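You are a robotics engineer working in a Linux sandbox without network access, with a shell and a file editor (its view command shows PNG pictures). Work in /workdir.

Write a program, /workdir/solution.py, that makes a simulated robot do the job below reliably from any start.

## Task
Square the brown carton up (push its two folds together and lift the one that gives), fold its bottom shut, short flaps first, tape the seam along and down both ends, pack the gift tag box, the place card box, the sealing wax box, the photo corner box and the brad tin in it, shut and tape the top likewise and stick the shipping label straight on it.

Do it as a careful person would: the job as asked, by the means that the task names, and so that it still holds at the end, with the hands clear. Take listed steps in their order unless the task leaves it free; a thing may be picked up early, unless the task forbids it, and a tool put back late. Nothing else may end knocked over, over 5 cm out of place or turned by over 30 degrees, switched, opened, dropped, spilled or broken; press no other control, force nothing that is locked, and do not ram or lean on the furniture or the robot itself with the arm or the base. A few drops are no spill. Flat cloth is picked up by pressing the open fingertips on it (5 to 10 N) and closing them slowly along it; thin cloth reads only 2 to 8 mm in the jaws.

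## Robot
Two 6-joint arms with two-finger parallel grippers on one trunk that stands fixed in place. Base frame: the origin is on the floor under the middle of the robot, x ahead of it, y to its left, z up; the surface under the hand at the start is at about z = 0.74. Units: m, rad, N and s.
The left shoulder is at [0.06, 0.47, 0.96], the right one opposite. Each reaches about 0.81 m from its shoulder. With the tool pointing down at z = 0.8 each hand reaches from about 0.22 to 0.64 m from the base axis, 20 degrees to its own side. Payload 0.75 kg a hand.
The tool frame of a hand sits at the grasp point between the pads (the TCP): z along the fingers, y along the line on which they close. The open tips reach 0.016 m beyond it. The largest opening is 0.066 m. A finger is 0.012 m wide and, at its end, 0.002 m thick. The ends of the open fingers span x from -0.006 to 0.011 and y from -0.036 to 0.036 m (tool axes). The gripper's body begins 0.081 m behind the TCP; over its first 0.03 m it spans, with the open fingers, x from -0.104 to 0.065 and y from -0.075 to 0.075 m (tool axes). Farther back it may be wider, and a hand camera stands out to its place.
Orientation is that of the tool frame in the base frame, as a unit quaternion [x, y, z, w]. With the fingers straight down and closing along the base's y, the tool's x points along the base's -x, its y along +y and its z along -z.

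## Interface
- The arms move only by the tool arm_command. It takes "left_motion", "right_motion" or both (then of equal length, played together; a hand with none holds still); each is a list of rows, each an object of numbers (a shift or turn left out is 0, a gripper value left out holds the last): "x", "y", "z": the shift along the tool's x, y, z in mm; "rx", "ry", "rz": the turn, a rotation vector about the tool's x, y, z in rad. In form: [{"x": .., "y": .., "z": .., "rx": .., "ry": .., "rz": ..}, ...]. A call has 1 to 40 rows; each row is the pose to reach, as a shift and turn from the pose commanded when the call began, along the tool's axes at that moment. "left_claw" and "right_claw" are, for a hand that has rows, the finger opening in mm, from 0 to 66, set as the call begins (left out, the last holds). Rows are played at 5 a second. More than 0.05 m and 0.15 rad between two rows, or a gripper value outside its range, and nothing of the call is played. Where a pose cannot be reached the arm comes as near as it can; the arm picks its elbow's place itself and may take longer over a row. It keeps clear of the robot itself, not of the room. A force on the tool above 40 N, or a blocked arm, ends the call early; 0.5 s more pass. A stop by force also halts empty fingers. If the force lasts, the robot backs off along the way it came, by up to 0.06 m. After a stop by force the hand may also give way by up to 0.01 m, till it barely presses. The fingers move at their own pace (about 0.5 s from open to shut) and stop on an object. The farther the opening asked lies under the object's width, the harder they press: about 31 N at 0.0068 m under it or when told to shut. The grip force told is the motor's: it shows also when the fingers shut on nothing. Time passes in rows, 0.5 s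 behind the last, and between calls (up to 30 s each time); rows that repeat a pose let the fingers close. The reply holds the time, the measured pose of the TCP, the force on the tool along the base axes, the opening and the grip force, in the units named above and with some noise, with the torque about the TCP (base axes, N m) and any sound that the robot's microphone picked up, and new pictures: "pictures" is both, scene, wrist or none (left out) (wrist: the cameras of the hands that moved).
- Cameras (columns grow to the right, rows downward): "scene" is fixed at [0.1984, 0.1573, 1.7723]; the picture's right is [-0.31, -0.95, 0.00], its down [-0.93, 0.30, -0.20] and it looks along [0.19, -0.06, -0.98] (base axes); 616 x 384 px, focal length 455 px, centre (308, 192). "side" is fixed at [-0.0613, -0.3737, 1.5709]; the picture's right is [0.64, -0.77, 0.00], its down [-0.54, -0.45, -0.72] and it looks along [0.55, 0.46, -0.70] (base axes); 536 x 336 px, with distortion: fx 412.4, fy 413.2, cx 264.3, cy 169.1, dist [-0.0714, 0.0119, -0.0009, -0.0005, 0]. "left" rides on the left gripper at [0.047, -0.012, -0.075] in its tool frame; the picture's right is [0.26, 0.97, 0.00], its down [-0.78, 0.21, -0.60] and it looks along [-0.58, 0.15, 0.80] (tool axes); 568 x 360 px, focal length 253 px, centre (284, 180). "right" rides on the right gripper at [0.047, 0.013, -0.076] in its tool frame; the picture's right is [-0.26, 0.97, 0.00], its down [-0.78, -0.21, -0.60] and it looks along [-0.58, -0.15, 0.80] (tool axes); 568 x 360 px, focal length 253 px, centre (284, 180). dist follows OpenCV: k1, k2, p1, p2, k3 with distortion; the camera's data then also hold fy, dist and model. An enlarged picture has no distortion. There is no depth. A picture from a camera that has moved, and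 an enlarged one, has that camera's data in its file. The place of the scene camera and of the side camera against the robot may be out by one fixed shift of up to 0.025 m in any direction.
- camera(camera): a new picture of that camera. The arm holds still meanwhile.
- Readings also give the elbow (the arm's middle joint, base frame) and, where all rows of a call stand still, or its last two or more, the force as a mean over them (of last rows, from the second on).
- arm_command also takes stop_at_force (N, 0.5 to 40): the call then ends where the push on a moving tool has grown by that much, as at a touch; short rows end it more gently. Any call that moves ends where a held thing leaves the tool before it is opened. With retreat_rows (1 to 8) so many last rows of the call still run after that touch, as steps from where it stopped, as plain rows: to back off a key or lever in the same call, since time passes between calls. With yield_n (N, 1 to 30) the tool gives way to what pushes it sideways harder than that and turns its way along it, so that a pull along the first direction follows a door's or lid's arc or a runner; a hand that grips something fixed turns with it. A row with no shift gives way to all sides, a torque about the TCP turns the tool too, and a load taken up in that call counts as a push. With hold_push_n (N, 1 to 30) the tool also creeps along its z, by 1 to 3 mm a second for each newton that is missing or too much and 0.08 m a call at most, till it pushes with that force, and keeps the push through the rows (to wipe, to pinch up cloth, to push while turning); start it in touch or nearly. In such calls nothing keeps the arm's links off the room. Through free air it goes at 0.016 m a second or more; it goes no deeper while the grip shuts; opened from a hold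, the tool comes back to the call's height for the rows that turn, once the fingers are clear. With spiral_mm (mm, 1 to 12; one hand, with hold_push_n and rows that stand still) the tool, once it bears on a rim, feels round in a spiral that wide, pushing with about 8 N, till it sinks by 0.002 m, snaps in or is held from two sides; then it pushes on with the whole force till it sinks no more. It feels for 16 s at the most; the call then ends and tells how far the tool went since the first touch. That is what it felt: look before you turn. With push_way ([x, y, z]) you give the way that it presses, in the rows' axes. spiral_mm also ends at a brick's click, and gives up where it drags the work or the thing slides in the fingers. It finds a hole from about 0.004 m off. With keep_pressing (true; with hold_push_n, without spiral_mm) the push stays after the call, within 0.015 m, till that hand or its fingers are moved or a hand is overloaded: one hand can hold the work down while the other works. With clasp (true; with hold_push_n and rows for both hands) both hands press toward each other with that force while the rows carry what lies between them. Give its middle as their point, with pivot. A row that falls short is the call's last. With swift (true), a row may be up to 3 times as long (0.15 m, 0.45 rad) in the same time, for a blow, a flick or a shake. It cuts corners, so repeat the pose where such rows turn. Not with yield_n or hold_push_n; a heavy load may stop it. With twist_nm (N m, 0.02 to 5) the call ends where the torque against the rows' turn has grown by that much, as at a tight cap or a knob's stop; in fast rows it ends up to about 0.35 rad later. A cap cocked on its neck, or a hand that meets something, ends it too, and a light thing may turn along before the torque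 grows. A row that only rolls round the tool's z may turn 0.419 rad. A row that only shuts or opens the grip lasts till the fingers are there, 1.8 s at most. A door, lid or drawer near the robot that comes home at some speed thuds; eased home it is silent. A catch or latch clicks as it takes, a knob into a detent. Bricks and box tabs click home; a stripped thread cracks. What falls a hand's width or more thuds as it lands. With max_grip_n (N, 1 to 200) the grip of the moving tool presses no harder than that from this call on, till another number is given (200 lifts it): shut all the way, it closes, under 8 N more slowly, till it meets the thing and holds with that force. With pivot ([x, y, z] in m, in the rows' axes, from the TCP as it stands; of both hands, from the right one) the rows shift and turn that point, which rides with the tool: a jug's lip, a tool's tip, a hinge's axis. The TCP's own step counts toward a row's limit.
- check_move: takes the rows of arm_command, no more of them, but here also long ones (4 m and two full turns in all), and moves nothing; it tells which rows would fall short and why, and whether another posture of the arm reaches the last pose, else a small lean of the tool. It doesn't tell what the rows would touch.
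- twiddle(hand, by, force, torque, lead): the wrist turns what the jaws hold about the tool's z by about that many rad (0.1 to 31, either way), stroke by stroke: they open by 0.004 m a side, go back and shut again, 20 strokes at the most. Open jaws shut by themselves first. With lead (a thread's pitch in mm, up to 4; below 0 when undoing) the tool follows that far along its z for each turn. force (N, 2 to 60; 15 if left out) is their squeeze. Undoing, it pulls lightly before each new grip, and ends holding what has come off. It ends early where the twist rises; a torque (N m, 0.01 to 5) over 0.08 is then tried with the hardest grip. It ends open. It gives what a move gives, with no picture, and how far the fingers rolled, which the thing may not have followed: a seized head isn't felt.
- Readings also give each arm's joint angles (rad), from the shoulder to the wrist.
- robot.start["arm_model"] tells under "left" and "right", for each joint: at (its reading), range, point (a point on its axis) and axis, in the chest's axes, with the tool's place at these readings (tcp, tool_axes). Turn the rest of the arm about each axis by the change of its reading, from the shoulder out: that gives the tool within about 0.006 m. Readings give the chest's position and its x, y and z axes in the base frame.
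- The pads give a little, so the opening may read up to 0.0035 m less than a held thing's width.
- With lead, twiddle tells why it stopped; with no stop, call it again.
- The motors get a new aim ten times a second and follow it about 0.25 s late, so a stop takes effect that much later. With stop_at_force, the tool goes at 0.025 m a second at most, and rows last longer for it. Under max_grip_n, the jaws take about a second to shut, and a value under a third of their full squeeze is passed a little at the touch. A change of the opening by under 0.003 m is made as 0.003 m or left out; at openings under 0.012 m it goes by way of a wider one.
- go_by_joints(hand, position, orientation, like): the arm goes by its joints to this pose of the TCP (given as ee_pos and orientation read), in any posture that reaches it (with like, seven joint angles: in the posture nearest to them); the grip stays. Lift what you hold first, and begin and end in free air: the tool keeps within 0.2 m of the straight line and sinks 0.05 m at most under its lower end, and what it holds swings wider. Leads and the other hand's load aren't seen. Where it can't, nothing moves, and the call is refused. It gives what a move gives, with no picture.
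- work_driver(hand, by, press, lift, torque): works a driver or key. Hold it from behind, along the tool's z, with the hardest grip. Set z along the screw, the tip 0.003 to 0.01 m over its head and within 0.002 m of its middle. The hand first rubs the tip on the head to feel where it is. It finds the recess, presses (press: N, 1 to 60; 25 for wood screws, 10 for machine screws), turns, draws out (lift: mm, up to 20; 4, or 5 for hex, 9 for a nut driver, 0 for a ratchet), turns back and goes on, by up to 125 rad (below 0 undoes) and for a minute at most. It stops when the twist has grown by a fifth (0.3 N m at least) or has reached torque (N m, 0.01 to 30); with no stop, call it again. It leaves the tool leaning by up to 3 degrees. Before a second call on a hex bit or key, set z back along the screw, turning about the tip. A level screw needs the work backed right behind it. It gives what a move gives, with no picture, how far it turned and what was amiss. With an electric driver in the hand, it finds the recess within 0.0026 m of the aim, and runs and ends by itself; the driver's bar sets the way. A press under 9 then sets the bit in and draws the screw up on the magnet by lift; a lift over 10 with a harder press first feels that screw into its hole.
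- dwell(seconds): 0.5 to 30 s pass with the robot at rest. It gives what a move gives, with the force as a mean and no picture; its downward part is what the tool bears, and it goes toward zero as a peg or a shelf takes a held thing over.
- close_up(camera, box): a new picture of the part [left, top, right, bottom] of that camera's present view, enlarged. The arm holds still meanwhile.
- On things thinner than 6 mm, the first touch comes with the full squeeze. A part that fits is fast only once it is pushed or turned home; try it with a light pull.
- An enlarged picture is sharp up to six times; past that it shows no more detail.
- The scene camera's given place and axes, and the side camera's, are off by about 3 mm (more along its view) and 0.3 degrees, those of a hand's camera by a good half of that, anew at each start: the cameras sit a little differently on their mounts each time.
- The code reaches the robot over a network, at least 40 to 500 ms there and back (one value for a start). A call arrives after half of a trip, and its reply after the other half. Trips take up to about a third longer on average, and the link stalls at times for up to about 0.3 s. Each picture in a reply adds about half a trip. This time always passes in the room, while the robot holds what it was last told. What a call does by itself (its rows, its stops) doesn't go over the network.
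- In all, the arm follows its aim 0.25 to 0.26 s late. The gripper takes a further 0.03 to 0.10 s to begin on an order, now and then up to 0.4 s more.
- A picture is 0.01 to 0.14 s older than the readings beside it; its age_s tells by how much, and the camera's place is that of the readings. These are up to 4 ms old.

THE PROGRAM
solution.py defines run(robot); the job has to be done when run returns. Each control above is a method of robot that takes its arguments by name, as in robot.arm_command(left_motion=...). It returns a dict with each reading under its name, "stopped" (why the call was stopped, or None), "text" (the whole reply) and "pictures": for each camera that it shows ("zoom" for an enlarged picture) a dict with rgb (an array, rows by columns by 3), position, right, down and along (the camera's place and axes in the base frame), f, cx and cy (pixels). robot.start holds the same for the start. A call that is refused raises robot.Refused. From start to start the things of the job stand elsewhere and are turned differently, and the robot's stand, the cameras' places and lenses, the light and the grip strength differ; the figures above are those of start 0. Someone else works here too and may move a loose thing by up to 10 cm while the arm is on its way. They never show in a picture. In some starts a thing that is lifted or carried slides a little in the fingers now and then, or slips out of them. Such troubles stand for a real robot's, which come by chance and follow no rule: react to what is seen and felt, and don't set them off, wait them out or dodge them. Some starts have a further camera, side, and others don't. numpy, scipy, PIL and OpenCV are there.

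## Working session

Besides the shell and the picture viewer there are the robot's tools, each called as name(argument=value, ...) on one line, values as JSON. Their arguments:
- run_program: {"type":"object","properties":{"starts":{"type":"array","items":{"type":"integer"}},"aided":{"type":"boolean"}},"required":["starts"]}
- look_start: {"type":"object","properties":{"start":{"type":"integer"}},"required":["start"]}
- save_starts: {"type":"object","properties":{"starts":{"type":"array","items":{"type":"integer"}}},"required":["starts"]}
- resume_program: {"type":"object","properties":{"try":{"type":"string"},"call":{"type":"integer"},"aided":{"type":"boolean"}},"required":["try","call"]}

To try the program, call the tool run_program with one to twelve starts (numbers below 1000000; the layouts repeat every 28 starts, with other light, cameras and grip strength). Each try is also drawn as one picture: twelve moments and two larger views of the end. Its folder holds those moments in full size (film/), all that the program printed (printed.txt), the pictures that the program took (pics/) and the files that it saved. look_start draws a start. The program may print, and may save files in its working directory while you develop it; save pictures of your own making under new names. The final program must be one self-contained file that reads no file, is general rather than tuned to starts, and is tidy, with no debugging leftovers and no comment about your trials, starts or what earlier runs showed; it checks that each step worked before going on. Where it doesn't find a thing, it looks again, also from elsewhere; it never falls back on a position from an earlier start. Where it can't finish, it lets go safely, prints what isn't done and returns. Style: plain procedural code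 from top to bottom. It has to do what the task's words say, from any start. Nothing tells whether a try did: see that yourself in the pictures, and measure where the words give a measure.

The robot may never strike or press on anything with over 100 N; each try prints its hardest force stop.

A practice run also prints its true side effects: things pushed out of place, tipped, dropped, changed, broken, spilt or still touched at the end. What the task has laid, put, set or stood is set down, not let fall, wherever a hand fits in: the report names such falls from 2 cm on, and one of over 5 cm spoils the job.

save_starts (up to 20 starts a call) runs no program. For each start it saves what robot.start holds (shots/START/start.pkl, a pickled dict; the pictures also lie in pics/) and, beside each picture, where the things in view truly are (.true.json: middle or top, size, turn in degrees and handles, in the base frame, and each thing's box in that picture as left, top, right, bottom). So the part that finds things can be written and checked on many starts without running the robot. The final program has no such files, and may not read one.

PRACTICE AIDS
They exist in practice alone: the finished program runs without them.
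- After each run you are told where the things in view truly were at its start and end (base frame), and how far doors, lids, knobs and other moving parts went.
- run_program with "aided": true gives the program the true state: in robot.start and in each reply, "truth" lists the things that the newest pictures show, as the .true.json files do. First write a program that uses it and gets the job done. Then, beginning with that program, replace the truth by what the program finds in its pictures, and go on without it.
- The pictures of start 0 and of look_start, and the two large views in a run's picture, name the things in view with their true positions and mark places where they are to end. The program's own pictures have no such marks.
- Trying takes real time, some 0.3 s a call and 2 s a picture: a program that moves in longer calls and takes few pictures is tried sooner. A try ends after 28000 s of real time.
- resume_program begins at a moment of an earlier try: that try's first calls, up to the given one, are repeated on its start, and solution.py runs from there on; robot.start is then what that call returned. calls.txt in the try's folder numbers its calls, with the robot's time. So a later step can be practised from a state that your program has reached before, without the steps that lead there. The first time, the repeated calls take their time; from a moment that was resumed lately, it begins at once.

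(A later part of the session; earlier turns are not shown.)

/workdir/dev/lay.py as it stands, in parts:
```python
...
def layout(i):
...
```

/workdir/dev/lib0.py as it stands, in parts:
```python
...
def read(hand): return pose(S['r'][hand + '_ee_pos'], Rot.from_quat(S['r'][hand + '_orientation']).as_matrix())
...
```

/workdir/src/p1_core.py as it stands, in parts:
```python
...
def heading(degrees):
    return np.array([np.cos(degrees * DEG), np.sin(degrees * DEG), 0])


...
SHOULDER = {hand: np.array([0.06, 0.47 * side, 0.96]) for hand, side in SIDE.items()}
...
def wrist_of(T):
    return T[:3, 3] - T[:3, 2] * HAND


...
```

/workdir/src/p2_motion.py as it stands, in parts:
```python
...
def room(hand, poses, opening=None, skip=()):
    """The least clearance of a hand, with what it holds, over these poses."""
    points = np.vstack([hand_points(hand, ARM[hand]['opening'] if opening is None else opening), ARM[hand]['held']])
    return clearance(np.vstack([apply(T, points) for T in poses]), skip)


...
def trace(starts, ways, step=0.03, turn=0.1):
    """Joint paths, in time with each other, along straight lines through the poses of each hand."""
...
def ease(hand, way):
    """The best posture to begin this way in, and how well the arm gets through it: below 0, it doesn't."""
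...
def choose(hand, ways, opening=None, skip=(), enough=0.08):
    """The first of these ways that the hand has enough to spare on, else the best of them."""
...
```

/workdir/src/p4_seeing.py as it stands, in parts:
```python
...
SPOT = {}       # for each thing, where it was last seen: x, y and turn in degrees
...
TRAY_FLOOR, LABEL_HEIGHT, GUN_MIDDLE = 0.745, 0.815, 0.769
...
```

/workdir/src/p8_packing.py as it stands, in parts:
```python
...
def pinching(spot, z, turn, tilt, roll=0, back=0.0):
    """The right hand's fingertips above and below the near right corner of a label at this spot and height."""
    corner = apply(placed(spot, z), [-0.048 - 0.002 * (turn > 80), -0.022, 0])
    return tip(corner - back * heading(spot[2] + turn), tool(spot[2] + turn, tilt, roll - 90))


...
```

```bash
cd /workdir && cat src/p6*.py src/p7*.py
```

```text
# ------------------------------------------------------------------ folding the flaps

def on_top(spot, along, across, up):
    """A point given along and across the carton, and by its height over the shut flaps."""
    return at(spot, along, across, STANCES[STATE['stance']][1] + 0.0495 + up)


def drag_way(path):
    """The left hand pinches the near long flap, takes the carton along the path and leaves it."""
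    way = [tip(on_top(spot, 0.02, -0.075, 0.045), tool(spot[2] + 180, 45)) for spot in path]
    return [shifted(way[0], 0.07 * Z)] + way + [shifted(way[-1], 0.07 * Z)]


def drag_to(goal):
    for _ in range(5):
        if apart(SPOT['carton'], goal) < 0.018:
            return
        way = drag_way(floor_path(goal))
        approach('left', way, 0.04)
        if not still_there():
            continue
        go(0.015, left=way[1])
        settle('left')
        jaws(left=0)
        go(0.01, 0.05, left=way[2:-1])
        settle('left')
        jaws(left=0.03)
        go(0.02, left=way[-1])
        expect_carton(STATE['stance'], goal)
        park('left')
        see_carton()
    raise Failed('the carton could not be moved to where it is taped')


def crease_ways(spot, hand):
    """Ways for a hand to fold its short flap in with one finger, until both fingers stand astride the end wall."""
    arc = np.arange(0, 131, 10) * DEG
    inner = [(0.16, 0.11), (0.135, 0.04), *zip(0.11 - 0.042 * np.sin(arc) + 0.008 * np.cos(arc), 0.042 * np.cos(arc)),
             (0.075, -0.029), (0.075, 0.11)]
    return [[tip(on_top(spot, SIDE[hand] * (along + 0.033), 0.01 + 0.001 * tilt, up), tool(spot[2] - 90, tilt))
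             for along, up in inner] for tilt in (10, 18, 25)]


def fold_short_flaps():
    """Fold both short flaps in and crease them against the end walls, so that they stay down."""
    for _ in range(3):
        ways = {hand: choose(hand, crease_ways(SPOT['carton'], hand), 0.066, ('carton',)) for hand in SIDE}
        come_near(ways, 0.066)
        if still_there():
            break
    go(0.02, **{hand: way[1] for hand, way in ways.items()})
    go(0.009, **{hand: way[2:-1] for hand, way in ways.items()})
    settle(*SIDE)
    jaws(left=0.016, right=0.016)
    jaws(left=0.011, right=0.011)
    jaws(left=0.066, right=0.066)
    go(0.02, **{hand: way[-1] for hand, way in ways.items()})
    expect_carton(STATE['stance'], SPOT['carton'], SPOT['carton'][4:] * [1, 0, 1, 0] + [0, 90, 0, 90])


def long_flap_ways(spot, hand, angles):
    """Ways for a fingertip to take a long flap, the left hand's the far one, through these angles."""
    side, arc = SIDE[hand], np.array(angles) * DEG
    outer = [(0.12, 0.1), (0.1, 0.058), *zip(0.075 - 0.058 * np.sin(arc) + 0.004 * np.cos(arc), 0.058 * np.cos(arc) + 0.004 * np.sin(arc))]
    return [[tip(on_top(spot, 0, side * across, up), tool(spot[2] + turn + 90 * side, 48)) for across, up in outer] for turn in (25, 35, 45)]


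def fold_long_flaps():
    """Fold both long flaps down together. Tells whether they went all the way."""
    for _ in range(3):
        ways = {hand: choose(hand, long_flap_ways(SPOT['carton'], hand, range(0, 96, 5)), 0, ('carton',), 0.05) for hand in SIDE}
        come_near(ways, 0)
        if still_there():
            break
    go(0.02, **{hand: way[1] for hand, way in ways.items()})
    go(0.01, **{hand: way[2:] for hand, way in ways.items()})
    short = max(gap(actual(hand), aim(hand))[0] for hand in SIDE)
    go(0.02, **{hand: way[-3:5:-2] + way[:1] for hand, way in ways.items()})
    expect_carton(STATE['stance'], SPOT['carton'], [45, 90, 45, 90])
    park()
    return short < 0.014 and see_carton()[[4, 6]].min() > 28


def fold_shut():
    plan_taping()
    drag_to(PLACE['taping'])
    for _ in range(3):
        fold_short_flaps()
        park()
        see_carton()
        if fold_long_flaps():
            return
    raise Failed('the flaps do not go down')


# ------------------------------------------------------------------ the tape gun

# The gun's frame sits in its roller: x runs up the handle, y toward the roll and z along the roller.
GUN = dict(runs=0)      # how it sits in the hand, where it belongs, and how often the strip in hand has been run
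GUN_GRIP = inverse(tip(np.array([0.18, 0.033, 0.026]), frame(Z, -X)))
GUN_BODY = np.vstack([disc(0, 0, 0.0125, (-0.029, 0.029)), disc(0.106, 0.06, 0.053, (-0.029, 0.022)),
                      corners((0.2, 0.25, 0.297), (0.022, 0.044), (-0.012, 0.012))])
GUN_WEIGHT, GUN_CENTRE, SHOULDER_TORQUE = 4.2, np.array([0.133, 0.045, 0]), 15.0
# With the forearm level, the wrist swings from the posture that picks the gun up to the one that tapes.
CARRY = np.array([[0.38, 0.22, 1.44, 1.57, bend, -1.57] for bend in (1.5, 0.45, -0.45)])
# The roller's way, as (along the seam, over the top, lean of the handle).
TO_WALL = [(-0.18, 0.04, -15), (-0.15, -0.01, -60), (-0.143, -0.037, -60), (-0.135, -0.035, -60)]
UP_WALL = [(-0.126, -0.034, -60), (-0.126, -0.015, -63), (-0.126, 0.035, -63)]
TO_TOP = [(-0.108, 0.035, 5), (-0.101, 0.0125, 5)]
ALONG_TOP = [(-0.04, 0.0125, 5), (0.04, 0.0125, 5)]
TEAR_OFF = [(0.03, 0.055, 0), (-0.065, 0.06, 0)]


def rolling(spot, stations, grip):
    """The tool poses that put the gun's roller at these stations."""
    a, n = heading(spot[2]), heading(spot[2] - 90)
    return [pose(on_top(spot, along - 0.003, 0, up), frame(n, Z * np.cos(lean * DEG) + a * np.sin(lean * DEG))) @ inverse(grip)
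            for along, up, lean in stations]


def lying_gun(spot):
    return placed(spot, GUN_MIDDLE) @ pose([0.106, -0.06, 0], np.diag([-1, 1, -1]))


def holding(spot):
    """The left hand's open fingers keep both long flaps down, at the end that the strip runs toward."""
    return tip(on_top(spot, 0.09, 0, 0.002), tool(spot[2] + 180, 52))


def gun_spare(path, skip, grip=GUN_GRIP):
    """How much the right arm has to spare on this joint path with the gun in its hand: in joints, strength and room."""
    poses = [forward('right', q) for q in path]
    strain = 0
    for q, T in zip(path, poses):
        lever = apply(T @ grip, GUN_CENTRE) - SHOULDER['right']
        strain = max(strain, abs(torques('right', q)[0][1]) + GUN_WEIGHT * lever @ heading(q[0] / DEG))
    body, skip = np.vstack([apply(T @ grip, GUN_BODY) for T in poses]), skip + ('table',)
    return [min(slack(q - ARM['right']['offset']) for q in path) - 0.04, np.abs(path[:, 4]).min() - 0.15, 0.1 * (SHOULDER_TORQUE - strain),
            8 * room('right', poses, 0.022, skip), 8 * clearance(body, skip)]


def taping_path(spot):
    way = rolling(spot, TO_WALL + UP_WALL + TO_TOP + ALONG_TOP + TEAR_OFF, gripped([4, 0, 5, 3]))
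    found = [postures('right', T) for T in way]
    if not all(found):
        raise Failed('the seam is out of reach')
    return np.array([min(both, key=lambda q: q[4]) for both in found])


def taping_spare(spot):
    """What there is to spare in all the steps that are done with the carton at this spot."""
    try:
        path = taping_path(spot)
    except Failed:
        return [-1]
    skip = ('carton',)
    grasping = apply(lying_gun(SPOT['tape gun']) @ inverse(GUN_GRIP), hand_points('right', 0.05))
    return (gun_spare(path, ('carton', 'tape gun')) + [2 * (spot[0] - STATE['mat'][0] + 0.17), 0.3 - 0.02 * abs(spot[2] - 133)]
            + [4 * clearance(disc(*spot[:2], 0.137, (0.745,)), ('table', 'carton')) - 0.02]
            + [5 * distance(grasping, spot, LENGTH / 2, BREADTH / 2, 1) - 0.03]
            + [max(spare(hand, way[:2] + way[-3:], 0.066, skip) for way in crease_ways(spot, hand)[::2]) for hand in SIDE]
            + [max(spare(hand, way, 0, skip) for way in long_flap_ways(spot, hand, (95,))[:2]) for hand in SIDE]
            + [max(spare(hand, way[1:], 0, skip) for way in swinging_ways(hand, spot, spot - 95 * Z, spot[2], LENGTH / 2)[1:3])
               for hand in SIDE]
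            + [spare('left', [T], 0.066, skip) for T in (holding(spot), drag_way([spot])[1])])


def plan_taping():
    """Choose where the carton is shut and taped."""
    starts = [(x, y, turn) for x in (0.36, 0.39, 0.42) for y in (-0.07, -0.03, 0.01, 0.05) for turn in (128, 138)]
    PLACE['taping'] = best_plan(taping_spare, starts, [0.02, 0.02, 6])


def raising(spot, askew, pull, sideways, turn):
    """The gun is stood up on its front end, which is drawn along the table only while the gun is fairly flat."""
    lying, grasp, foot = lying_gun(spot), inverse(GUN_GRIP)[:3, 3], 0.029 * Z

    def axes(t):
        return rot(Z, (askew + turn * t * t) * DEG) @ rot(heading(spot[2] + 90 - sideways), 78 * t * DEG) @ lying[:3, :3]

    first, last = (apply(lying, grasp) - pull * t * heading(spot[2]) + axes(t) @ (foot - grasp) for t in (0, 1))
    way = []
    for t in np.linspace(0, 1, 16):
        p = first + (last - first) * min(1, 1.8 * t) - axes(t) @ foot
        way.append(pose(np.r_[p[:2], TABLE - 0.001 - (GUN_BODY @ axes(t)[2]).min()], axes(t)))
    return [shifted(way[0], 0.08 * Z)] + way + [shifted(way[-1], 0.07 * Z)]


def plan_raising(spot, grip):
    """The right arm's joint path from over the lying gun to where the gun hangs from the hand."""
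    def path_of(x, step=1.0):
        way = [T @ inverse(grip) for T in raising(spot, *x)]
        start = nearest('right', way[0], np.array([0.4, 0.4, 1.8, 0, 1, -2.7]))
        return [start] + [trace({'right': nearest('right', a, start)}, {'right': [b]}, step, 1)['right'] for a, b in zip(way, way[1:])]

    def margins(x):
        try:
            path = np.vstack(path_of(x))
        except Failed:
            return [-1]
        path = np.vstack([path, np.linspace(path[-1], CARRY[0], 6)])
        return gun_spare(path, ('tape gun',), grip) + [0.2 - 0.006 * abs(x[0]), 0.4 - 2 * x[1]]

    starts = [(askew, pull, 20, turn) for askew in (0, -12) for pull in (-0.02, 0.02, 0.06) for turn in (-20, -40, -60)]
    return path_of(best_plan(margins, starts, [5, 0.02, 12, 12]), 0.015)


def bear(weight):
    """The right arm takes over so much of the gun's weight."""
    grip = gripped(GUN['seat'])
    ARM['right']['load'] = (apply(grip, GUN_CENTRE) * (weight == GUN_WEIGHT), weight * Z)
    ARM['right']['held'] = apply(grip, GUN_BODY) if weight else np.zeros((0, 3))


def gripped(x):
    """The gun's frame in the hand's, if it has pitched and twisted by x[:2] degrees and slid by x[2:] mm."""
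    return pose([x[2] / 1000, 0, x[3] / 1000], rot(Z, x[1] * DEG) @ rot(Y, -x[0] * DEG)) @ GUN_GRIP


def gun_parts(picture, T):
    """The blue handle and hub, the orange roll and the shiny side plate, which may show any colour; nearer ones last."""
    eye = apply(inverse(T), picture['pose'][:3, 3])
    handle = np.vstack([corners((0.172, 0.29), (0.022, 0.044), (-0.0145, 0.0145)), corners((0.167, 0.294), (0.026, 0.04), (-0.01, 0.01))])
    parts = [(2, disc(0.106, 0.06, 0.053, (-0.024, 0.024))), (1, disc(0.106, 0.06, 0.035, (0.024 * np.sign(eye[2]),)))]
    parts.insert(2 * int(eye[0] > 0.16), (1, handle))
    if eye[2] > 0.027:
        parts.append((3, np.vstack([disc(0, 0, 0.015, (0.027,)), disc(0.106, 0.06, 0.03, (0.027,)), corners((0.19,), (0.02, 0.046), (0.027,))])))
    return [(number, apply(T, points)) for number, points in parts]


def fit_grip(pictures, T, guess):
    clues = [[clue(picture, names) for names in ('blue', 'orange wood')] for picture in pictures]
    for picture, fields in zip(pictures, clues):
        image = paint(picture, gun_parts(picture, T @ gripped(guess)))
        for number, weight in enumerate((1, 0.4)):
            fields[number] = fields[number] * weight / (np.count_nonzero(image == number + 1) + 2000)

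    def score(x):
        seen = sum(agreement(picture, gun_parts(picture, T @ gripped(x)), fields)[0] for picture, fields in zip(pictures, clues))
        return seen - 0.002 * np.sum(np.minimum(((x - [guess[0], 0, guess[2], guess[3]]) / [15, 1.5, 10, 4]) ** 2, [25, 400, 25, 25]))

    slid = max((guess + [pitch, 0, along, out] for pitch in (-12, 0, 12) for along in (0, 30, 60, 90) for out in (0, 16, 32)), key=score)
    x = max((climb(score, start, [4, 1, 4, 2], 2) for start in (guess, guess + [10, 0, 0, 0], slid)), key=score)
    return minimize(lambda y: -score(y), x, method='Nelder-Mead', options=dict(initial_simplex=x + 2 * np.eye(5, 4), maxfev=150)).x


def see_grip():
    """See how the gun sits in the hand. Tells whether that is still as before."""
    T, before = actual('right'), GUN['seat']
    if not 0.012 < width('right') < 0.032:
        bear(0)
        raise Failed('the tape gun has left the hand')
    GUN['seat'] = fit_grip([take('right'), look_at(apply(T @ gripped(before), GUN_BODY), 0.06)], T, before) * [1, 0, 1, 1]
    bear(GUN_WEIGHT)
    return np.abs(GUN['seat'] - before).max() < 8


def check_grip():
    see_grip()
    if (np.abs(GUN['seat']) > [14, 1, 28, 16]).any():
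        raise Failed('the tape gun has slid in the hand')


def look_for_gun():
    """If the gun has been moved since the hand left it, it belongs where it lies now."""
    look_for('tape gun')
    if 'place' not in GUN or 'left at' in GUN and apart(SPOT['tape gun'], GUN['left at']) > 0.02:
        GUN['place'] = SPOT['tape gun']
    GUN['left at'] = SPOT['tape gun']


def pick_gun():
    for _ in range(5):
        look_for_gun()
        over, down, *up, away = plan_raising(SPOT['tape gun'], GUN_GRIP)
        travel('right', over)
        jaws(right=0.05)
        if still_in_view('tape gun', 'right'):
            del GUN['left at']
            play({'right': down})
            settle('right')
            jaws(right=0)
            if 0.018 < width('right') < 0.027:
                break
            jaws(right=0.05)
            play({'right': np.vstack([down[::-1], over])})
        park('right')
    else:
        raise Failed('the tape gun could not be picked up')
    GUN['seat'] = np.array([0., 0, 4, 2])
    del BLOCKS['tape gun']
    bear(3)
    play({'right': np.vstack(up)})
    bear(GUN_WEIGHT)
    play({'right': away})
    check_grip()
    for q in CARRY:
        hop('right', q)
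    check_grip()


def put_gun_back():
    """Lay the gun down where it belongs, however it now sits in the hand."""
    if ARM['right']['q'][4] < 0:
        travel('right', CARRY[2])
        hop('right', CARRY[1])
        hop('right', CARRY[0])
    see_grip()
    for _ in range(3):
        over, down, *up, away = plan_raising(GUN['place'], gripped(GUN['seat']))
        hop('right', away[-1])
        if see_grip():
            break
        rise('right', by=0.06)
    play({'right': away[::-1]})
    bear(3)
    play({'right': np.vstack([down[-1], *up])[::-1]})
    bear(0)
    jaws(right=0.05)
    play({'right': np.vstack([down[::-1], over])})
    remember('tape gun', GUN['place'])
    park('right')
    look_for_gun()


# ------------------------------------------------------------------ taping

def press(hand, T, force, sideways=0):
    """Come down on the carton at this pose and stay there, pressing."""
    go(0.015, **{hand: shifted(T, 0.018 * Z)})
    push(hand, -Z)
    go(0.01, **{hand: T})
    push(hand, sideways - force * Z)
    go(hold=2, **{hand: T})


def roll(stations, step, force=(0, 0, 0)):
    """Take the gun's roller through these stations, pressing with this force."""
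    grip = gripped(GUN['seat'])
    push('right', force, grip[:3, 3])
    go(step, right=rolling(SPOT['carton'], stations, grip))


def run_tape():
    """One strip, up the right-hand end wall and along most of the seam, while the left hand holds the carton."""
    approach('left', [shifted(holding(SPOT['carton']), up * Z) for up in (0.1, 0)], 0.066)
    if not still_there():
        raise Failed('the carton has been moved')
    spot, a = SPOT['carton'], heading(SPOT['carton'][2])
    press('left', holding(spot), 12, -3.5 * a * (STATE['stance'] == 'inverted'))
    expect_carton(STATE['stance'], spot, [90] * 4)
    travel('right', taping_path(spot)[0])
    roll(TO_WALL[:2], 0.03)
    check_grip()
    GUN['runs'] += 1
    roll(TO_WALL[2:], 0.008)
    settle('right')
    for force in (3, 4, 5):
        roll(UP_WALL[:1], 0.004, force * a)
    for _ in range(3):
        beyond = (fingertip('right') - apply(aim('right'), FINGERTIP)) @ a
        if beyond < 0.004:
            break
        SPOT['carton'][:2] += min(beyond - 0.002, 0.007) * a[:2]
        roll(UP_WALL[:1], 0.004, 5 * a)
    roll(UP_WALL[1:], 0.005, 4.5 * a)
    roll(TO_TOP[:1], 0.01)
    see_grip()
    roll(TO_TOP[1:], 0.005)
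    roll(ALONG_TOP, 0.008, -6 * Z)
    roll(TEAR_OFF, 0.01)
    see_grip()
    travel('right', CARRY[2])
    rise('left', by=0.06)
    park('left')


def taped(picture, places):
    """Whether tape shows at these places, each (along, up), on either side of the middle. It is less blue than the card, or shines."""
    red, blue, light = colours(picture)

    def tones(image, acrosses):
        return np.array([sample(picture, image, [on_top(SPOT['carton'], along, across, up) for across in acrosses], np.nan)
                         for along, up in places])

    beside, shine = (-0.055, -0.045, 0.045, 0.055), red + light / 2
    return np.array([(tones(blue, inner).min(1) < np.median(tones(blue, beside), 1) - 0.13)
                     | (np.median(tones(shine, inner), 1) > tones(shine, beside).max(1) + 0.05)
                     for inner in np.outer((1, -1), (0.004, 0.008, 0.012, 0.016))])


def strip_holds():
    """Look at the strip: on the seam with the scene camera, on the end wall with the right hand's."""
    spot = see_carton()
    seam = taped(look_at(around(spot, 0.13, 0.91), 0), [(along, 0) for along in np.arange(-0.105, 0.02, 0.01)])
    views = [[tip(on_top(spot, 0.0003 * turn - 0.16, -0.0007 * turn, 0.03), tool(spot[2] - turn, tilt))]
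             for turn in (0, 25, 50) for tilt in (25, 10)]
    approach('right', choose('right', views, 0.066), 0.066)
    wall = taped(take('right'), [(-LENGTH / 2, up) for up in np.arange(-0.032, -0.007, 0.004)])
    park('right')
    return seam.all(0).mean() > 0.9 and wall.any(0).mean() > 0.8


def lay_strip():
    while not (GUN['runs'] and strip_holds()):
        if GUN['runs'] == 3:
            STATE['doubts'].append('a strip of tape does not seem to hold')
            break
        if apart(see_carton(), PLACE['taping']) > 0.03:
            swing_to(PLACE['taping'])
        pick_gun()
        run_tape()
        put_gun_back()
    for _ in range(3):
        look_for_gun()
        if apart(SPOT['tape gun'], GUN['place']) < 0.04:
            break
        pick_gun()
        put_gun_back()
    GUN['runs'] = 0


def turn_round():
    swing_to(PLACE['taping'] - [0, 0, 180])
    expect_carton(STATE['stance'], SPOT['carton'][:3] + [0, 0, 180])
```

```bash
cd /workdir && cat dev/lay.py; cat tmp/l3.py; grep -h " label scene" runs/11[36]_start*/log.txt | grep -v stuck | awk '{print $NF}' | sort | head -8 | tr '\n' ' '; grep -h "stuck label scene" runs/11[36]_start*/log.txt | awk '{print $NF}' | sort | head -30 | tr '\n' ' '; cat src/p3*.py | sed -n 1,75p
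```

```text
exec(open('/workdir/dev/off.py').read())
import json
def truth(i):
    D={}
    for f in glob.glob(f'/workdir/shots/{i}/pics/*.true.json'):
        d=json.load(open(f)); D.update({t['name']:t for t in (d if isinstance(d,list) else d['things'])})
    return D
def layout(i):
    "fill SPOT/BLOCKS from the truth of a saved start"
    D=truth(i); BLOCKS.clear(); SPOT.clear(); PLACE.clear(); STATE['taped']=False
    BLOCKS['table'] = [((0.9, 0, 0), 0.8, 2.0, TABLE)]
    BLOCKS['trunk'] = [((-0.2, 0, 0), 0.37, 0.62, 0.833)] + [((*s[:2], 0), 0.075, 0.075, 1.0) for s in SHOULDER.values()]
    if 'order tray' not in D:
        c=np.mean([D[n]['centre'] for n in ITEMS if n in D],0); D['order tray']=dict(centre=c,yaw=0)
    if 'blue tape gun' not in D:
        c=D['order tray']['centre']; r=np.random.RandomState(i); D['blue tape gun']=dict(yaw=r.uniform(-15,15),handles=[[c[0]-0.085+r.uniform(-.02,.02),c[1]-0.615+r.uniform(-.015,.015),0.769]])
    g=D['blue tape gun']; h=np.array(g['handles'][0]); R=frame(-Z,-heading(g['yaw'])); remember('tape gun',np.r_[(h+R@[0.106-0.235,0.06-0.033,0])[:2],g['yaw']])
    t=D['order tray']; remember('tray',np.r_[t['centre'][:2],wrap(t['yaw'],90)])
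    l=D.get('shipping label')
    if l: remember('label',np.r_[l['centre'][:2],wrap(l['yaw']+90*(l['size'][1]>l['size'][0]),180)])
    for n in ITEMS:
        if n in D: remember(n,np.r_[D[n]['centre'][:2],wrap(D[n]['yaw']+90*(D[n]['size'][1]>D[n]['size'][0]),180)])
    CAMERA.clear(); s=pickle.load(open(f'/workdir/shots/{i}/start.pkl','rb')); p=conv('scene',s['pictures']['scene']); balance_on_mat([p]); CAMERA['scene']['whole']=p
    STATE['mat']=np.array([0.475+0.05*round((t['centre'][0]-0.435)/0.05),t['centre'][1]-0.345]); find_leaflet()
    for h in SIDE: ARM[h]['q']=HOME.copy()
    return D
exec(open('/workdir/dev/lay.py').read())
o=[]
for i in range(28):
    D=layout(i); spot=SPOT['label']; drawn = np.r_[spot[:2] + 0.02 * heading(spot[2])[:2], spot[2]]
    ways = {(turn, tilt): [pinching(place, LABEL_HEIGHT + up, turn, tilt, 0, back) for place, up, back in ((spot, 0.1, 0.035), (spot, 0, 0.032), (spot, 0, 0), (spot, 0.02, 0), (drawn, 0.06, 0), (drawn, 0.2, 0))] for turn in range(65,116,10) for tilt in (70, 65, 60, 55)}
    way = choose('right', ways.values(), 0.02, ('feeder',), 0.07); k=next(k for k,v in ways.items() if v is way); o.append('%d:%d/%d %.2f'%(i,*k,spare('right',way,0.02,('feeder',))))
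print(' | '.join(o))
m0.29 m0.29 m0.30 m0.32 m0.32 m0.32 m0.32 m0.32 m0.81 m0.81 m0.82 m0.82 m0.82 m0.83 m0.84 m0.85 m0.85 m0.85 m0.86 m0.87 m0.87 m0.88 m0.89 m0.90 m0.91 m0.91 m0.91 m0.94 

# ------------------------------------------------------------------ cameras

CAMERA = {}     # for each camera: the correction of its pose, and its colour balance
MAT_SIZE, MAT_GRID, MAT_TOP = (0.45, 0.6), 0.05, TABLE + 0.0005
MAT_COLOUR = np.array([-0.35, -0.27, np.log(135)])
SURVEY = [[0.6, 0.2, 1.6, 0.0, 1.45, -0.5], [1.2, 0.6, 1.4, -0.8, 1.3, -1.2], [1.0, 0.3, 1.45, 0.4, 1.4, 0.9],
          [0.2, 0.3, 2.1, 2.0, 0.8, 1.4], [1.2, 0.7, 1.3, 2.0, -0.9, 1.3], [0.2, 0.4, 1.9, -1.9, -0.9, -2.3]]


def camera_pose(picture):
    """Where a picture was truly taken from."""
    name, told = picture['camera'], picture['told']
    if name in SIDE:
        q = picture['joints']
        return forward(name, q + ARM[name]['offset']) @ inverse(nominal(name, q)) @ told @ CAMERA[name]['error']
    return told @ CAMERA[name]['error']


def take(name, box=None):
    """A picture from a camera, or an enlarged part of one."""
    if box is None:
        shot = call('camera', camera=name)['pictures'][name]
    else:
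        shot = call('close_up', camera=name, box=[int(round(v)) for v in box])['pictures']['zoom']
    picture = dict(camera=name, rgb=np.asarray(shot['rgb']), f=shot['f'], centre=np.array([shot['cx'], shot['cy']]) - 0.5,
                   told=pose(shot['position'], frame(shot['along'], np.asarray(shot['right']))),
                   joints=joints(name) if name in SIDE else None)
    CAMERA.setdefault(name, dict(error=np.eye(4), balance=None))
    picture['pose'] = camera_pose(picture)
    if box is None:
        CAMERA[name]['whole'] = picture
    return picture


def project(picture, points):
    p = (np.asarray(points, float) - picture['pose'][:3, 3]) @ picture['pose'][:3, :3]
    return picture['centre'] + picture['f'] * p[..., :2] / np.maximum(p[..., 2:], 0.01)


def look_at(points, margin=0.03):
    """An enlarged picture of these points from the scene camera."""
    whole = CAMERA['scene']['whole']
    size = np.array(whole['rgb'].shape[1::-1])
    u = project(whole, points)
    pad = margin * whole['f'] / np.linalg.norm(np.mean(points, 0) - whole['pose'][:3, 3])
    half = size / 2 * np.clip(((np.ptp(u, axis=0) + 2 * pad) / size).max(), 1 / 6, 1)
    middle = np.clip((u.min(0) + u.max(0)) / 2, half, size - half)
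    return take('scene', np.r_[middle - half, middle + half])


def sample(picture, image, points, outside=0):
    """The values of an image at the places where these points show."""
    u = project(picture, points)
    return ndimage.map_coordinates(image, [u[..., 1], u[..., 0]], order=1, cval=outside)


def colours(picture, blur=0.8):
    """Redness and blueness against green, and brightness, as logarithms, with the camera's cast taken out."""
    rgb = np.log(cv2.GaussianBlur(picture['rgb'].astype(np.float32), (0, 0), blur) + 3)
    raw = np.dstack([rgb[..., 0] - rgb[..., 1], rgb[..., 2] - rgb[..., 1], rgb[..., 1]])
    balance = CAMERA[picture['camera']]['balance']
    return np.moveaxis(raw - (0 if balance is None else balance.astype(np.float32)), 2, 0)


def is_mat(picture):
    red, blue, light = colours(picture, 1.5)
    return (red < -0.13) & (red > -0.62) & (blue < -0.11) & (light > 3.3)


def balance_on_mat(pictures):
    CAMERA[pictures[0]['camera']]['balance'] = None
    seen = np.hstack([colours(p, 1.5)[:, ndimage.binary_erosion(is_mat(p), iterations=2)] for p in pictures])
    if seen.shape[1] < 500:
```

```bash
cd /workdir && for f in runs/11[3-6]_start*/log.txt; do echo -n "$f: "; grep " label scene" $f | grep -v stuck | awk '{print $NF}' | tr '\n' ' '; echo; done | sed 's/runs.//; s/.log.txt//' | cut -c1-110
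```

```text
113_start1: m0.83 m0.83 m0.83 m0.82 m0.83 
113_start10: m0.85 
113_start11: m0.83 m0.82 m0.84 m0.84 m0.84 
113_start12: m0.73 m0.72 m0.73 m0.71 m0.73 m0.72 m0.73 m0.71 m0.73 m0.72 m0.73 m0.71 m0.73 m0.72 m0.73 m0.71 m
113_start14: m0.81 m0.83 m0.81 m0.80 m0.80 
113_start15: m0.89 m0.89 m0.89 m0.87 m0.88 
113_start3: m0.86 m0.86 m0.86 m0.84 m0.85 
113_start4: m0.73 m0.72 m0.73 m0.71 m0.72 
113_start6: m0.77 
113_start7: m0.90 m0.90 m0.90 m0.90 m0.90 m0.90 m0.90 m0.90 m0.90 
113_start8: m0.83 m0.84 m0.84 m0.78 m0.84 
113_start9: m0.76 m0.76 m0.76 m0.75 m0.76 
114_start7: m0.90 m0.90 m0.89 m0.90 m0.89 m0.90 m0.90 m0.90 
115_start7: m0.89 m0.90 m0.90 m0.90 
116_start0: m0.78 m0.77 m0.78 m0.78 m0.78 
116_start1: m0.83 m0.84 m0.83 m0.82 m0.83 
116_start10: m0.86 
116_start12: m0.73 m0.73 m0.73 m0.71 m0.73 
116_start13: m0.86 m0.87 m0.86 m0.85 m0.86 
116_start18: m0.85 m0.86 m0.85 m0.86 m0.85 m0.86 m0.85 m0.84 m0.85 
116_start19: m0.88 
116_start2: m0.94 m0.93 m0.94 m0.94 m0.94 
116_start5: m0.86 m0.85 m0.85 m0.85 m0.86 
116_start6: m0.77 
116_start8: m0.83 m0.84 m0.86 m0.82 m0.86 
116_start9: m0.76 m0.76 m0.76 m0.75 m0.76 m0.32 m0.32 m0.29 m0.32 m0.32 m0.32 m0.30 m0.32 m0.32 m0.32 m0.29 m0
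```

```bash
cd /workdir && sed -n '/MARK stick_label/,$p' runs/116_start18/log.txt | cut -c1-260; cat > tmp/l4.py <<'E'
exec(open('/workdir/dev/lay.py').read())
for i in range(28):
    D=layout(i); spot=SPOT['label']; drawn = np.r_[spot[:2] + 0.02 * heading(spot[2])[:2], spot[2]]
    ways = {(turn, flip, tilt): [pinching(place, LABEL_HEIGHT + up, turn, tilt, flip, back) for place, up, back in ((spot, 0.1, 0.035), (spot, 0, 0.032), (spot, 0, 0), (spot, 0.02, 0), (drawn, 0.06, 0), (drawn, 0.2, 0))] for flip in (0, 180) for turn in (65, 75, 85) for tilt in (70, 65, 60)}
    o=[]
    for en in (0.07,0.11,0.15):
        way = choose('right', ways.values(), 0.02, ('feeder',), en); k=next(k for k,v in ways.items() if v is way)
        q=trace({'right':ease('right',way)[1]},{'right':way})['right']
        o.append('%s e%.2f r%.3f w%.3f el%.2f'%(k,ease('right',way)[0],room('right',way,0.02,('feeder',)),min(np.linalg.norm(wrist_of(T)-SHOULDER['right']) for T in way), q[:,2].max()))
    print(i,np.round(spot,2),' | '.join(o))
E
python3 tmp/l4.py
```

```text
1166 MARK stick_label call 745 real 793
1166 label scene 206 [ 391 -417] -19.0 m0.86
1166 label scene 207 [ 391 -417] -19.0 m0.85
1173 SHORT right hand out of reach, approached as far as the arm can: row 6 (row 6: the arm would meet the robot's body; 
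1173 REFUSED go_by_joints right it found no way there; nothing moved [-0.73  0.44  2.5   1.18  1.18  1.87] [-0.72  0.47  0.    2.49  1.19  1.17  1.84]
1173 FAILED stick_label stick_label Failed the right arm found no way ['stick_label:2034', 'peel_label:2016', 'go:445', 'play:2156', 'play:403', 'carry_on:420', 'hop:343']
1180 label scene 208 [ 391 -417] -19.0 m0.86
1180 label scene 209 [ 391 -417] -19.0 m0.85
1186 SHORT right hand out of reach, approached as far as the arm can: row 6 (row 6: the arm would meet the robot's body; 
1186 REFUSED go_by_joints right it found no way there; nothing moved [-0.73  0.42  2.51  1.17  1.18  1.88] [-0.73  0.47  0.    2.49  1.19  1.17  1.84]
1186 FAILED stick_label stick_label Failed the right arm found no way ['stick_label:2034', 'peel_label:2016', 'go:445', 'play:2156', 'play:403', 'carry_on:420', 'hop:343']
1193 label scene 210 [ 391 -417] -19.0 m0.86
1193 label scene 211 [ 391 -417] -19.0 m0.85
1198 label scene 212 [ 391 -417] -19.0 m0.84
1198 label scene 213 [ 391 -417] -19.0 m0.85
1209 carton 214 upright [397  41] 134.0 [92 90 90 79 90] m0.98 d [0 0] 
1283 carton 215 upright [390  49] 134.0 [92 90 90 79 90] m0.62 d [-7  8] 
1283 stuck label scene 216 [374  42] -45.5 m0.91
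1283 MARK end call 837 real 856
1283 DONE []
0 [  0.47  -0.36 -21.  ] (65, 0, 70) e0.24 r0.035 w0.199 el2.67 | (65, 0, 70) e0.24 r0.035 w0.199 el2.67 | (65, 0, 70) e0.24 r0.035 w0.199 el2.67
1 [ 0.35 -0.47 12.  ] (65, 0, 65) e0.24 r0.015 w0.305 el2.28 | (65, 0, 65) e0.24 r0.015 w0.305 el2.28 | (65, 0, 60) e0.24 r0.023 w0.298 el2.31
2 [  0.41  -0.38 -16.  ] (65, 0, 65) e0.24 r0.011 w0.176 el2.77 | (75, 0, 65) e0.24 r0.017 w0.215 el2.63 | (75, 0, 60) e0.24 r0.026 w0.213 el2.63
3 [ 0.4  -0.36 -8.  ] (65, 0, 65) e0.24 r0.010 w0.195 el2.70 | (75, 0, 65) e0.24 r0.017 w0.230 el2.56 | (75, 0, 60) e0.24 r0.029 w0.228 el2.57
4 [ 0.34 -0.46 23.  ] (65, 0, 70) e0.24 r0.014 w0.337 el2.16 | (65, 0, 70) e0.24 r0.014 w0.337 el2.16 | (65, 0, 65) e0.24 r0.022 w0.330 el2.18
5 [ 0.41 -0.42  0.  ] (65, 0, 70) e0.24 r0.016 w0.277 el2.39 | (65, 0, 70) e0.24 r0.016 w0.277 el2.39 | (65, 0, 65) e0.24 r0.025 w0.274 el2.40
6 [ 0.44 -0.5  -4.  ] (65, 0, 70) e0.24 r0.028 w0.329 el2.19 | (65, 0, 70) e0.24 r0.028 w0.329 el2.19 | (65, 0, 70) e0.24 r0.028 w0.329 el2.19
7 [  0.36  -0.46 -35.  ] (85, 180, 65) e0.25 r0.011 w0.182 el2.73 | (85, 180, 65) e0.25 r0.011 w0.182 el2.73 | (85, 180, 65) e0.25 r0.011 w0.182 el2.73
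8 [ 0.46 -0.32  0.  ] (65, 0, 70) e0.24 r0.035 w0.273 el2.41 | (65, 0, 70) e0.24 r0.035 w0.273 el2.41 | (65, 0, 70) e0.24 r0.035 w0.273 el2.41
9 [  0.46  -0.49 -20.  ] (65, 0, 70) e0.24 r0.023 w0.260 el2.46 | (65, 0, 70) e0.24 r0.023 w0.260 el2.46 | (65, 0, 70) e0.24 r0.023 w0.260 el2.46
10 [  0.57  -0.38 -15.  ] (65, 0, 70) e0.24 r0.035 w0.319 el2.23 | (65, 0, 70) e0.24 r0.035 w0.319 el2.23 | (65, 0, 70) e0.24 r0.035 w0.319 el2.23
11 [ 0.37 -0.46 30.  ] (65, 0, 70) e0.21 r0.035 w0.382 el1.97 | (65, 0, 70) e0.21 r0.035 w0.382 el1.97 | (65, 0, 70) e0.21 r0.035 w0.382 el1.97
12 [  0.34  -0.44 -12.  ] (75, 180, 65) e0.25 r0.017 w0.209 el2.63 | (75, 180, 65) e0.25 r0.017 w0.209 el2.63 | (75, 180, 60) e0.25 r0.023 w0.204 el2.65
13 [ 0.46 -0.42  0.  ] (65, 0, 70) e0.24 r0.035 w0.319 el2.23 | (65, 0, 70) e0.24 r0.035 w0.319 el2.23 | (65, 0, 70) e0.24 r0.035 w0.319 el2.23
14 [  0.45  -0.37 -23.  ] (65, 0, 70) e0.24 r0.016 w0.171 el2.77 | (65, 0, 70) e0.24 r0.016 w0.171 el2.77 | (65, 0, 65) e0.24 r0.028 w0.178 el2.76
15 [ 0.36 -0.39  8.  ] (65, 0, 65) e0.24 r0.017 w0.245 el2.50 | (65, 0, 65) e0.24 r0.017 w0.245 el2.50 | (75, 0, 65) e0.24 r0.020 w0.277 el2.39
16 [ 0.4  -0.37  3.  ] (65, 0, 65) e0.24 r0.018 w0.241 el2.52 | (65, 0, 65) e0.24 r0.018 w0.241 el2.52 | (65, 0, 60) e0.24 r0.029 w0.239 el2.53
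17 [ 0.47 -0.44  0.  ] (65, 0, 70) e0.24 r0.035 w0.333 el2.17 | (65, 0, 70) e0.24 r0.035 w0.333 el2.17 | (65, 0, 70) e0.24 r0.035 w0.333 el2.17
18 [  0.39  -0.42 -19.  ] (85, 0, 65) e0.24 r0.015 w0.238 el2.53 | (85, 0, 65) e0.24 r0.015 w0.238 el2.53 | (65, 180, 65) e0.25 r0.021 w0.173 el2.78
19 [ 0.49 -0.55 -7.  ] (65, 0, 70) e0.24 r0.035 w0.380 el1.98 | (65, 0, 70) e0.24 r0.035 w0.380 el1.98 | (65, 0, 70) e0.24 r0.035 w0.380 el1.98
20 [ 0.51 -0.46 -1.  ] (65, 0, 70) e0.24 r0.035 w0.371 el2.02 | (65, 0, 70) e0.24 r0.035 w0.371 el2.02 | (65, 0, 70) e0.24 r0.035 w0.371 el2.02
21 [ 0.51 -0.35 17.  ] (65, 0, 70) e0.24 r0.035 w0.402 el1.88 | (65, 0, 70) e0.24 r0.035 w0.402 el1.88 | (65, 0, 70) e0.24 r0.035 w0.402 el1.88
22 [ 0.4  -0.46 15.  ] (65, 0, 70) e0.24 r0.035 w0.348 el2.12 | (65, 0, 70) e0.24 r0.035 w0.348 el2.12 | (65, 0, 70) e0.24 r0.035 w0.348 el2.12
23 [ 0.36 -0.42  4.  ] (75, 0, 65) e0.24 r0.017 w0.271 el2.41 | (75, 0, 65) e0.24 r0.017 w0.271 el2.41 | (75, 0, 60) e0.24 r0.026 w0.266 el2.43
24 [ 0.44 -0.44 18.  ] (65, 0, 70) e0.24 r0.035 w0.378 el1.99 | (65, 0, 70) e0.24 r0.035 w0.378 el1.99 | (65, 0, 70) e0.24 r0.035 w0.378 el1.99
25 [  0.52  -0.53 -26.  ] (65, 0, 70) e0.24 r0.035 w0.311 el2.26 | (65, 0, 70) e0.24 r0.035 w0.311 el2.26 | (65, 0, 70) e0.24 r0.035 w0.311 el2.26
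26 [ 0.48 -0.4  35.  ] (65, 0, 70) e0.24 r0.035 w0.470 el1.56 | (65, 0, 70) e0.24 r0.035 w0.470 el1.56 | (65, 0, 70) e0.24 r0.035 w0.470 el1.56
27 [ 0.49 -0.51 17.  ] (65, 0, 70) e0.24 r0.035 w0.460 el1.61 | (65, 0, 70) e0.24 r0.035 w0.460 el1.61 | (65, 0, 70) e0.24 r0.035 w0.460 el1.61
```

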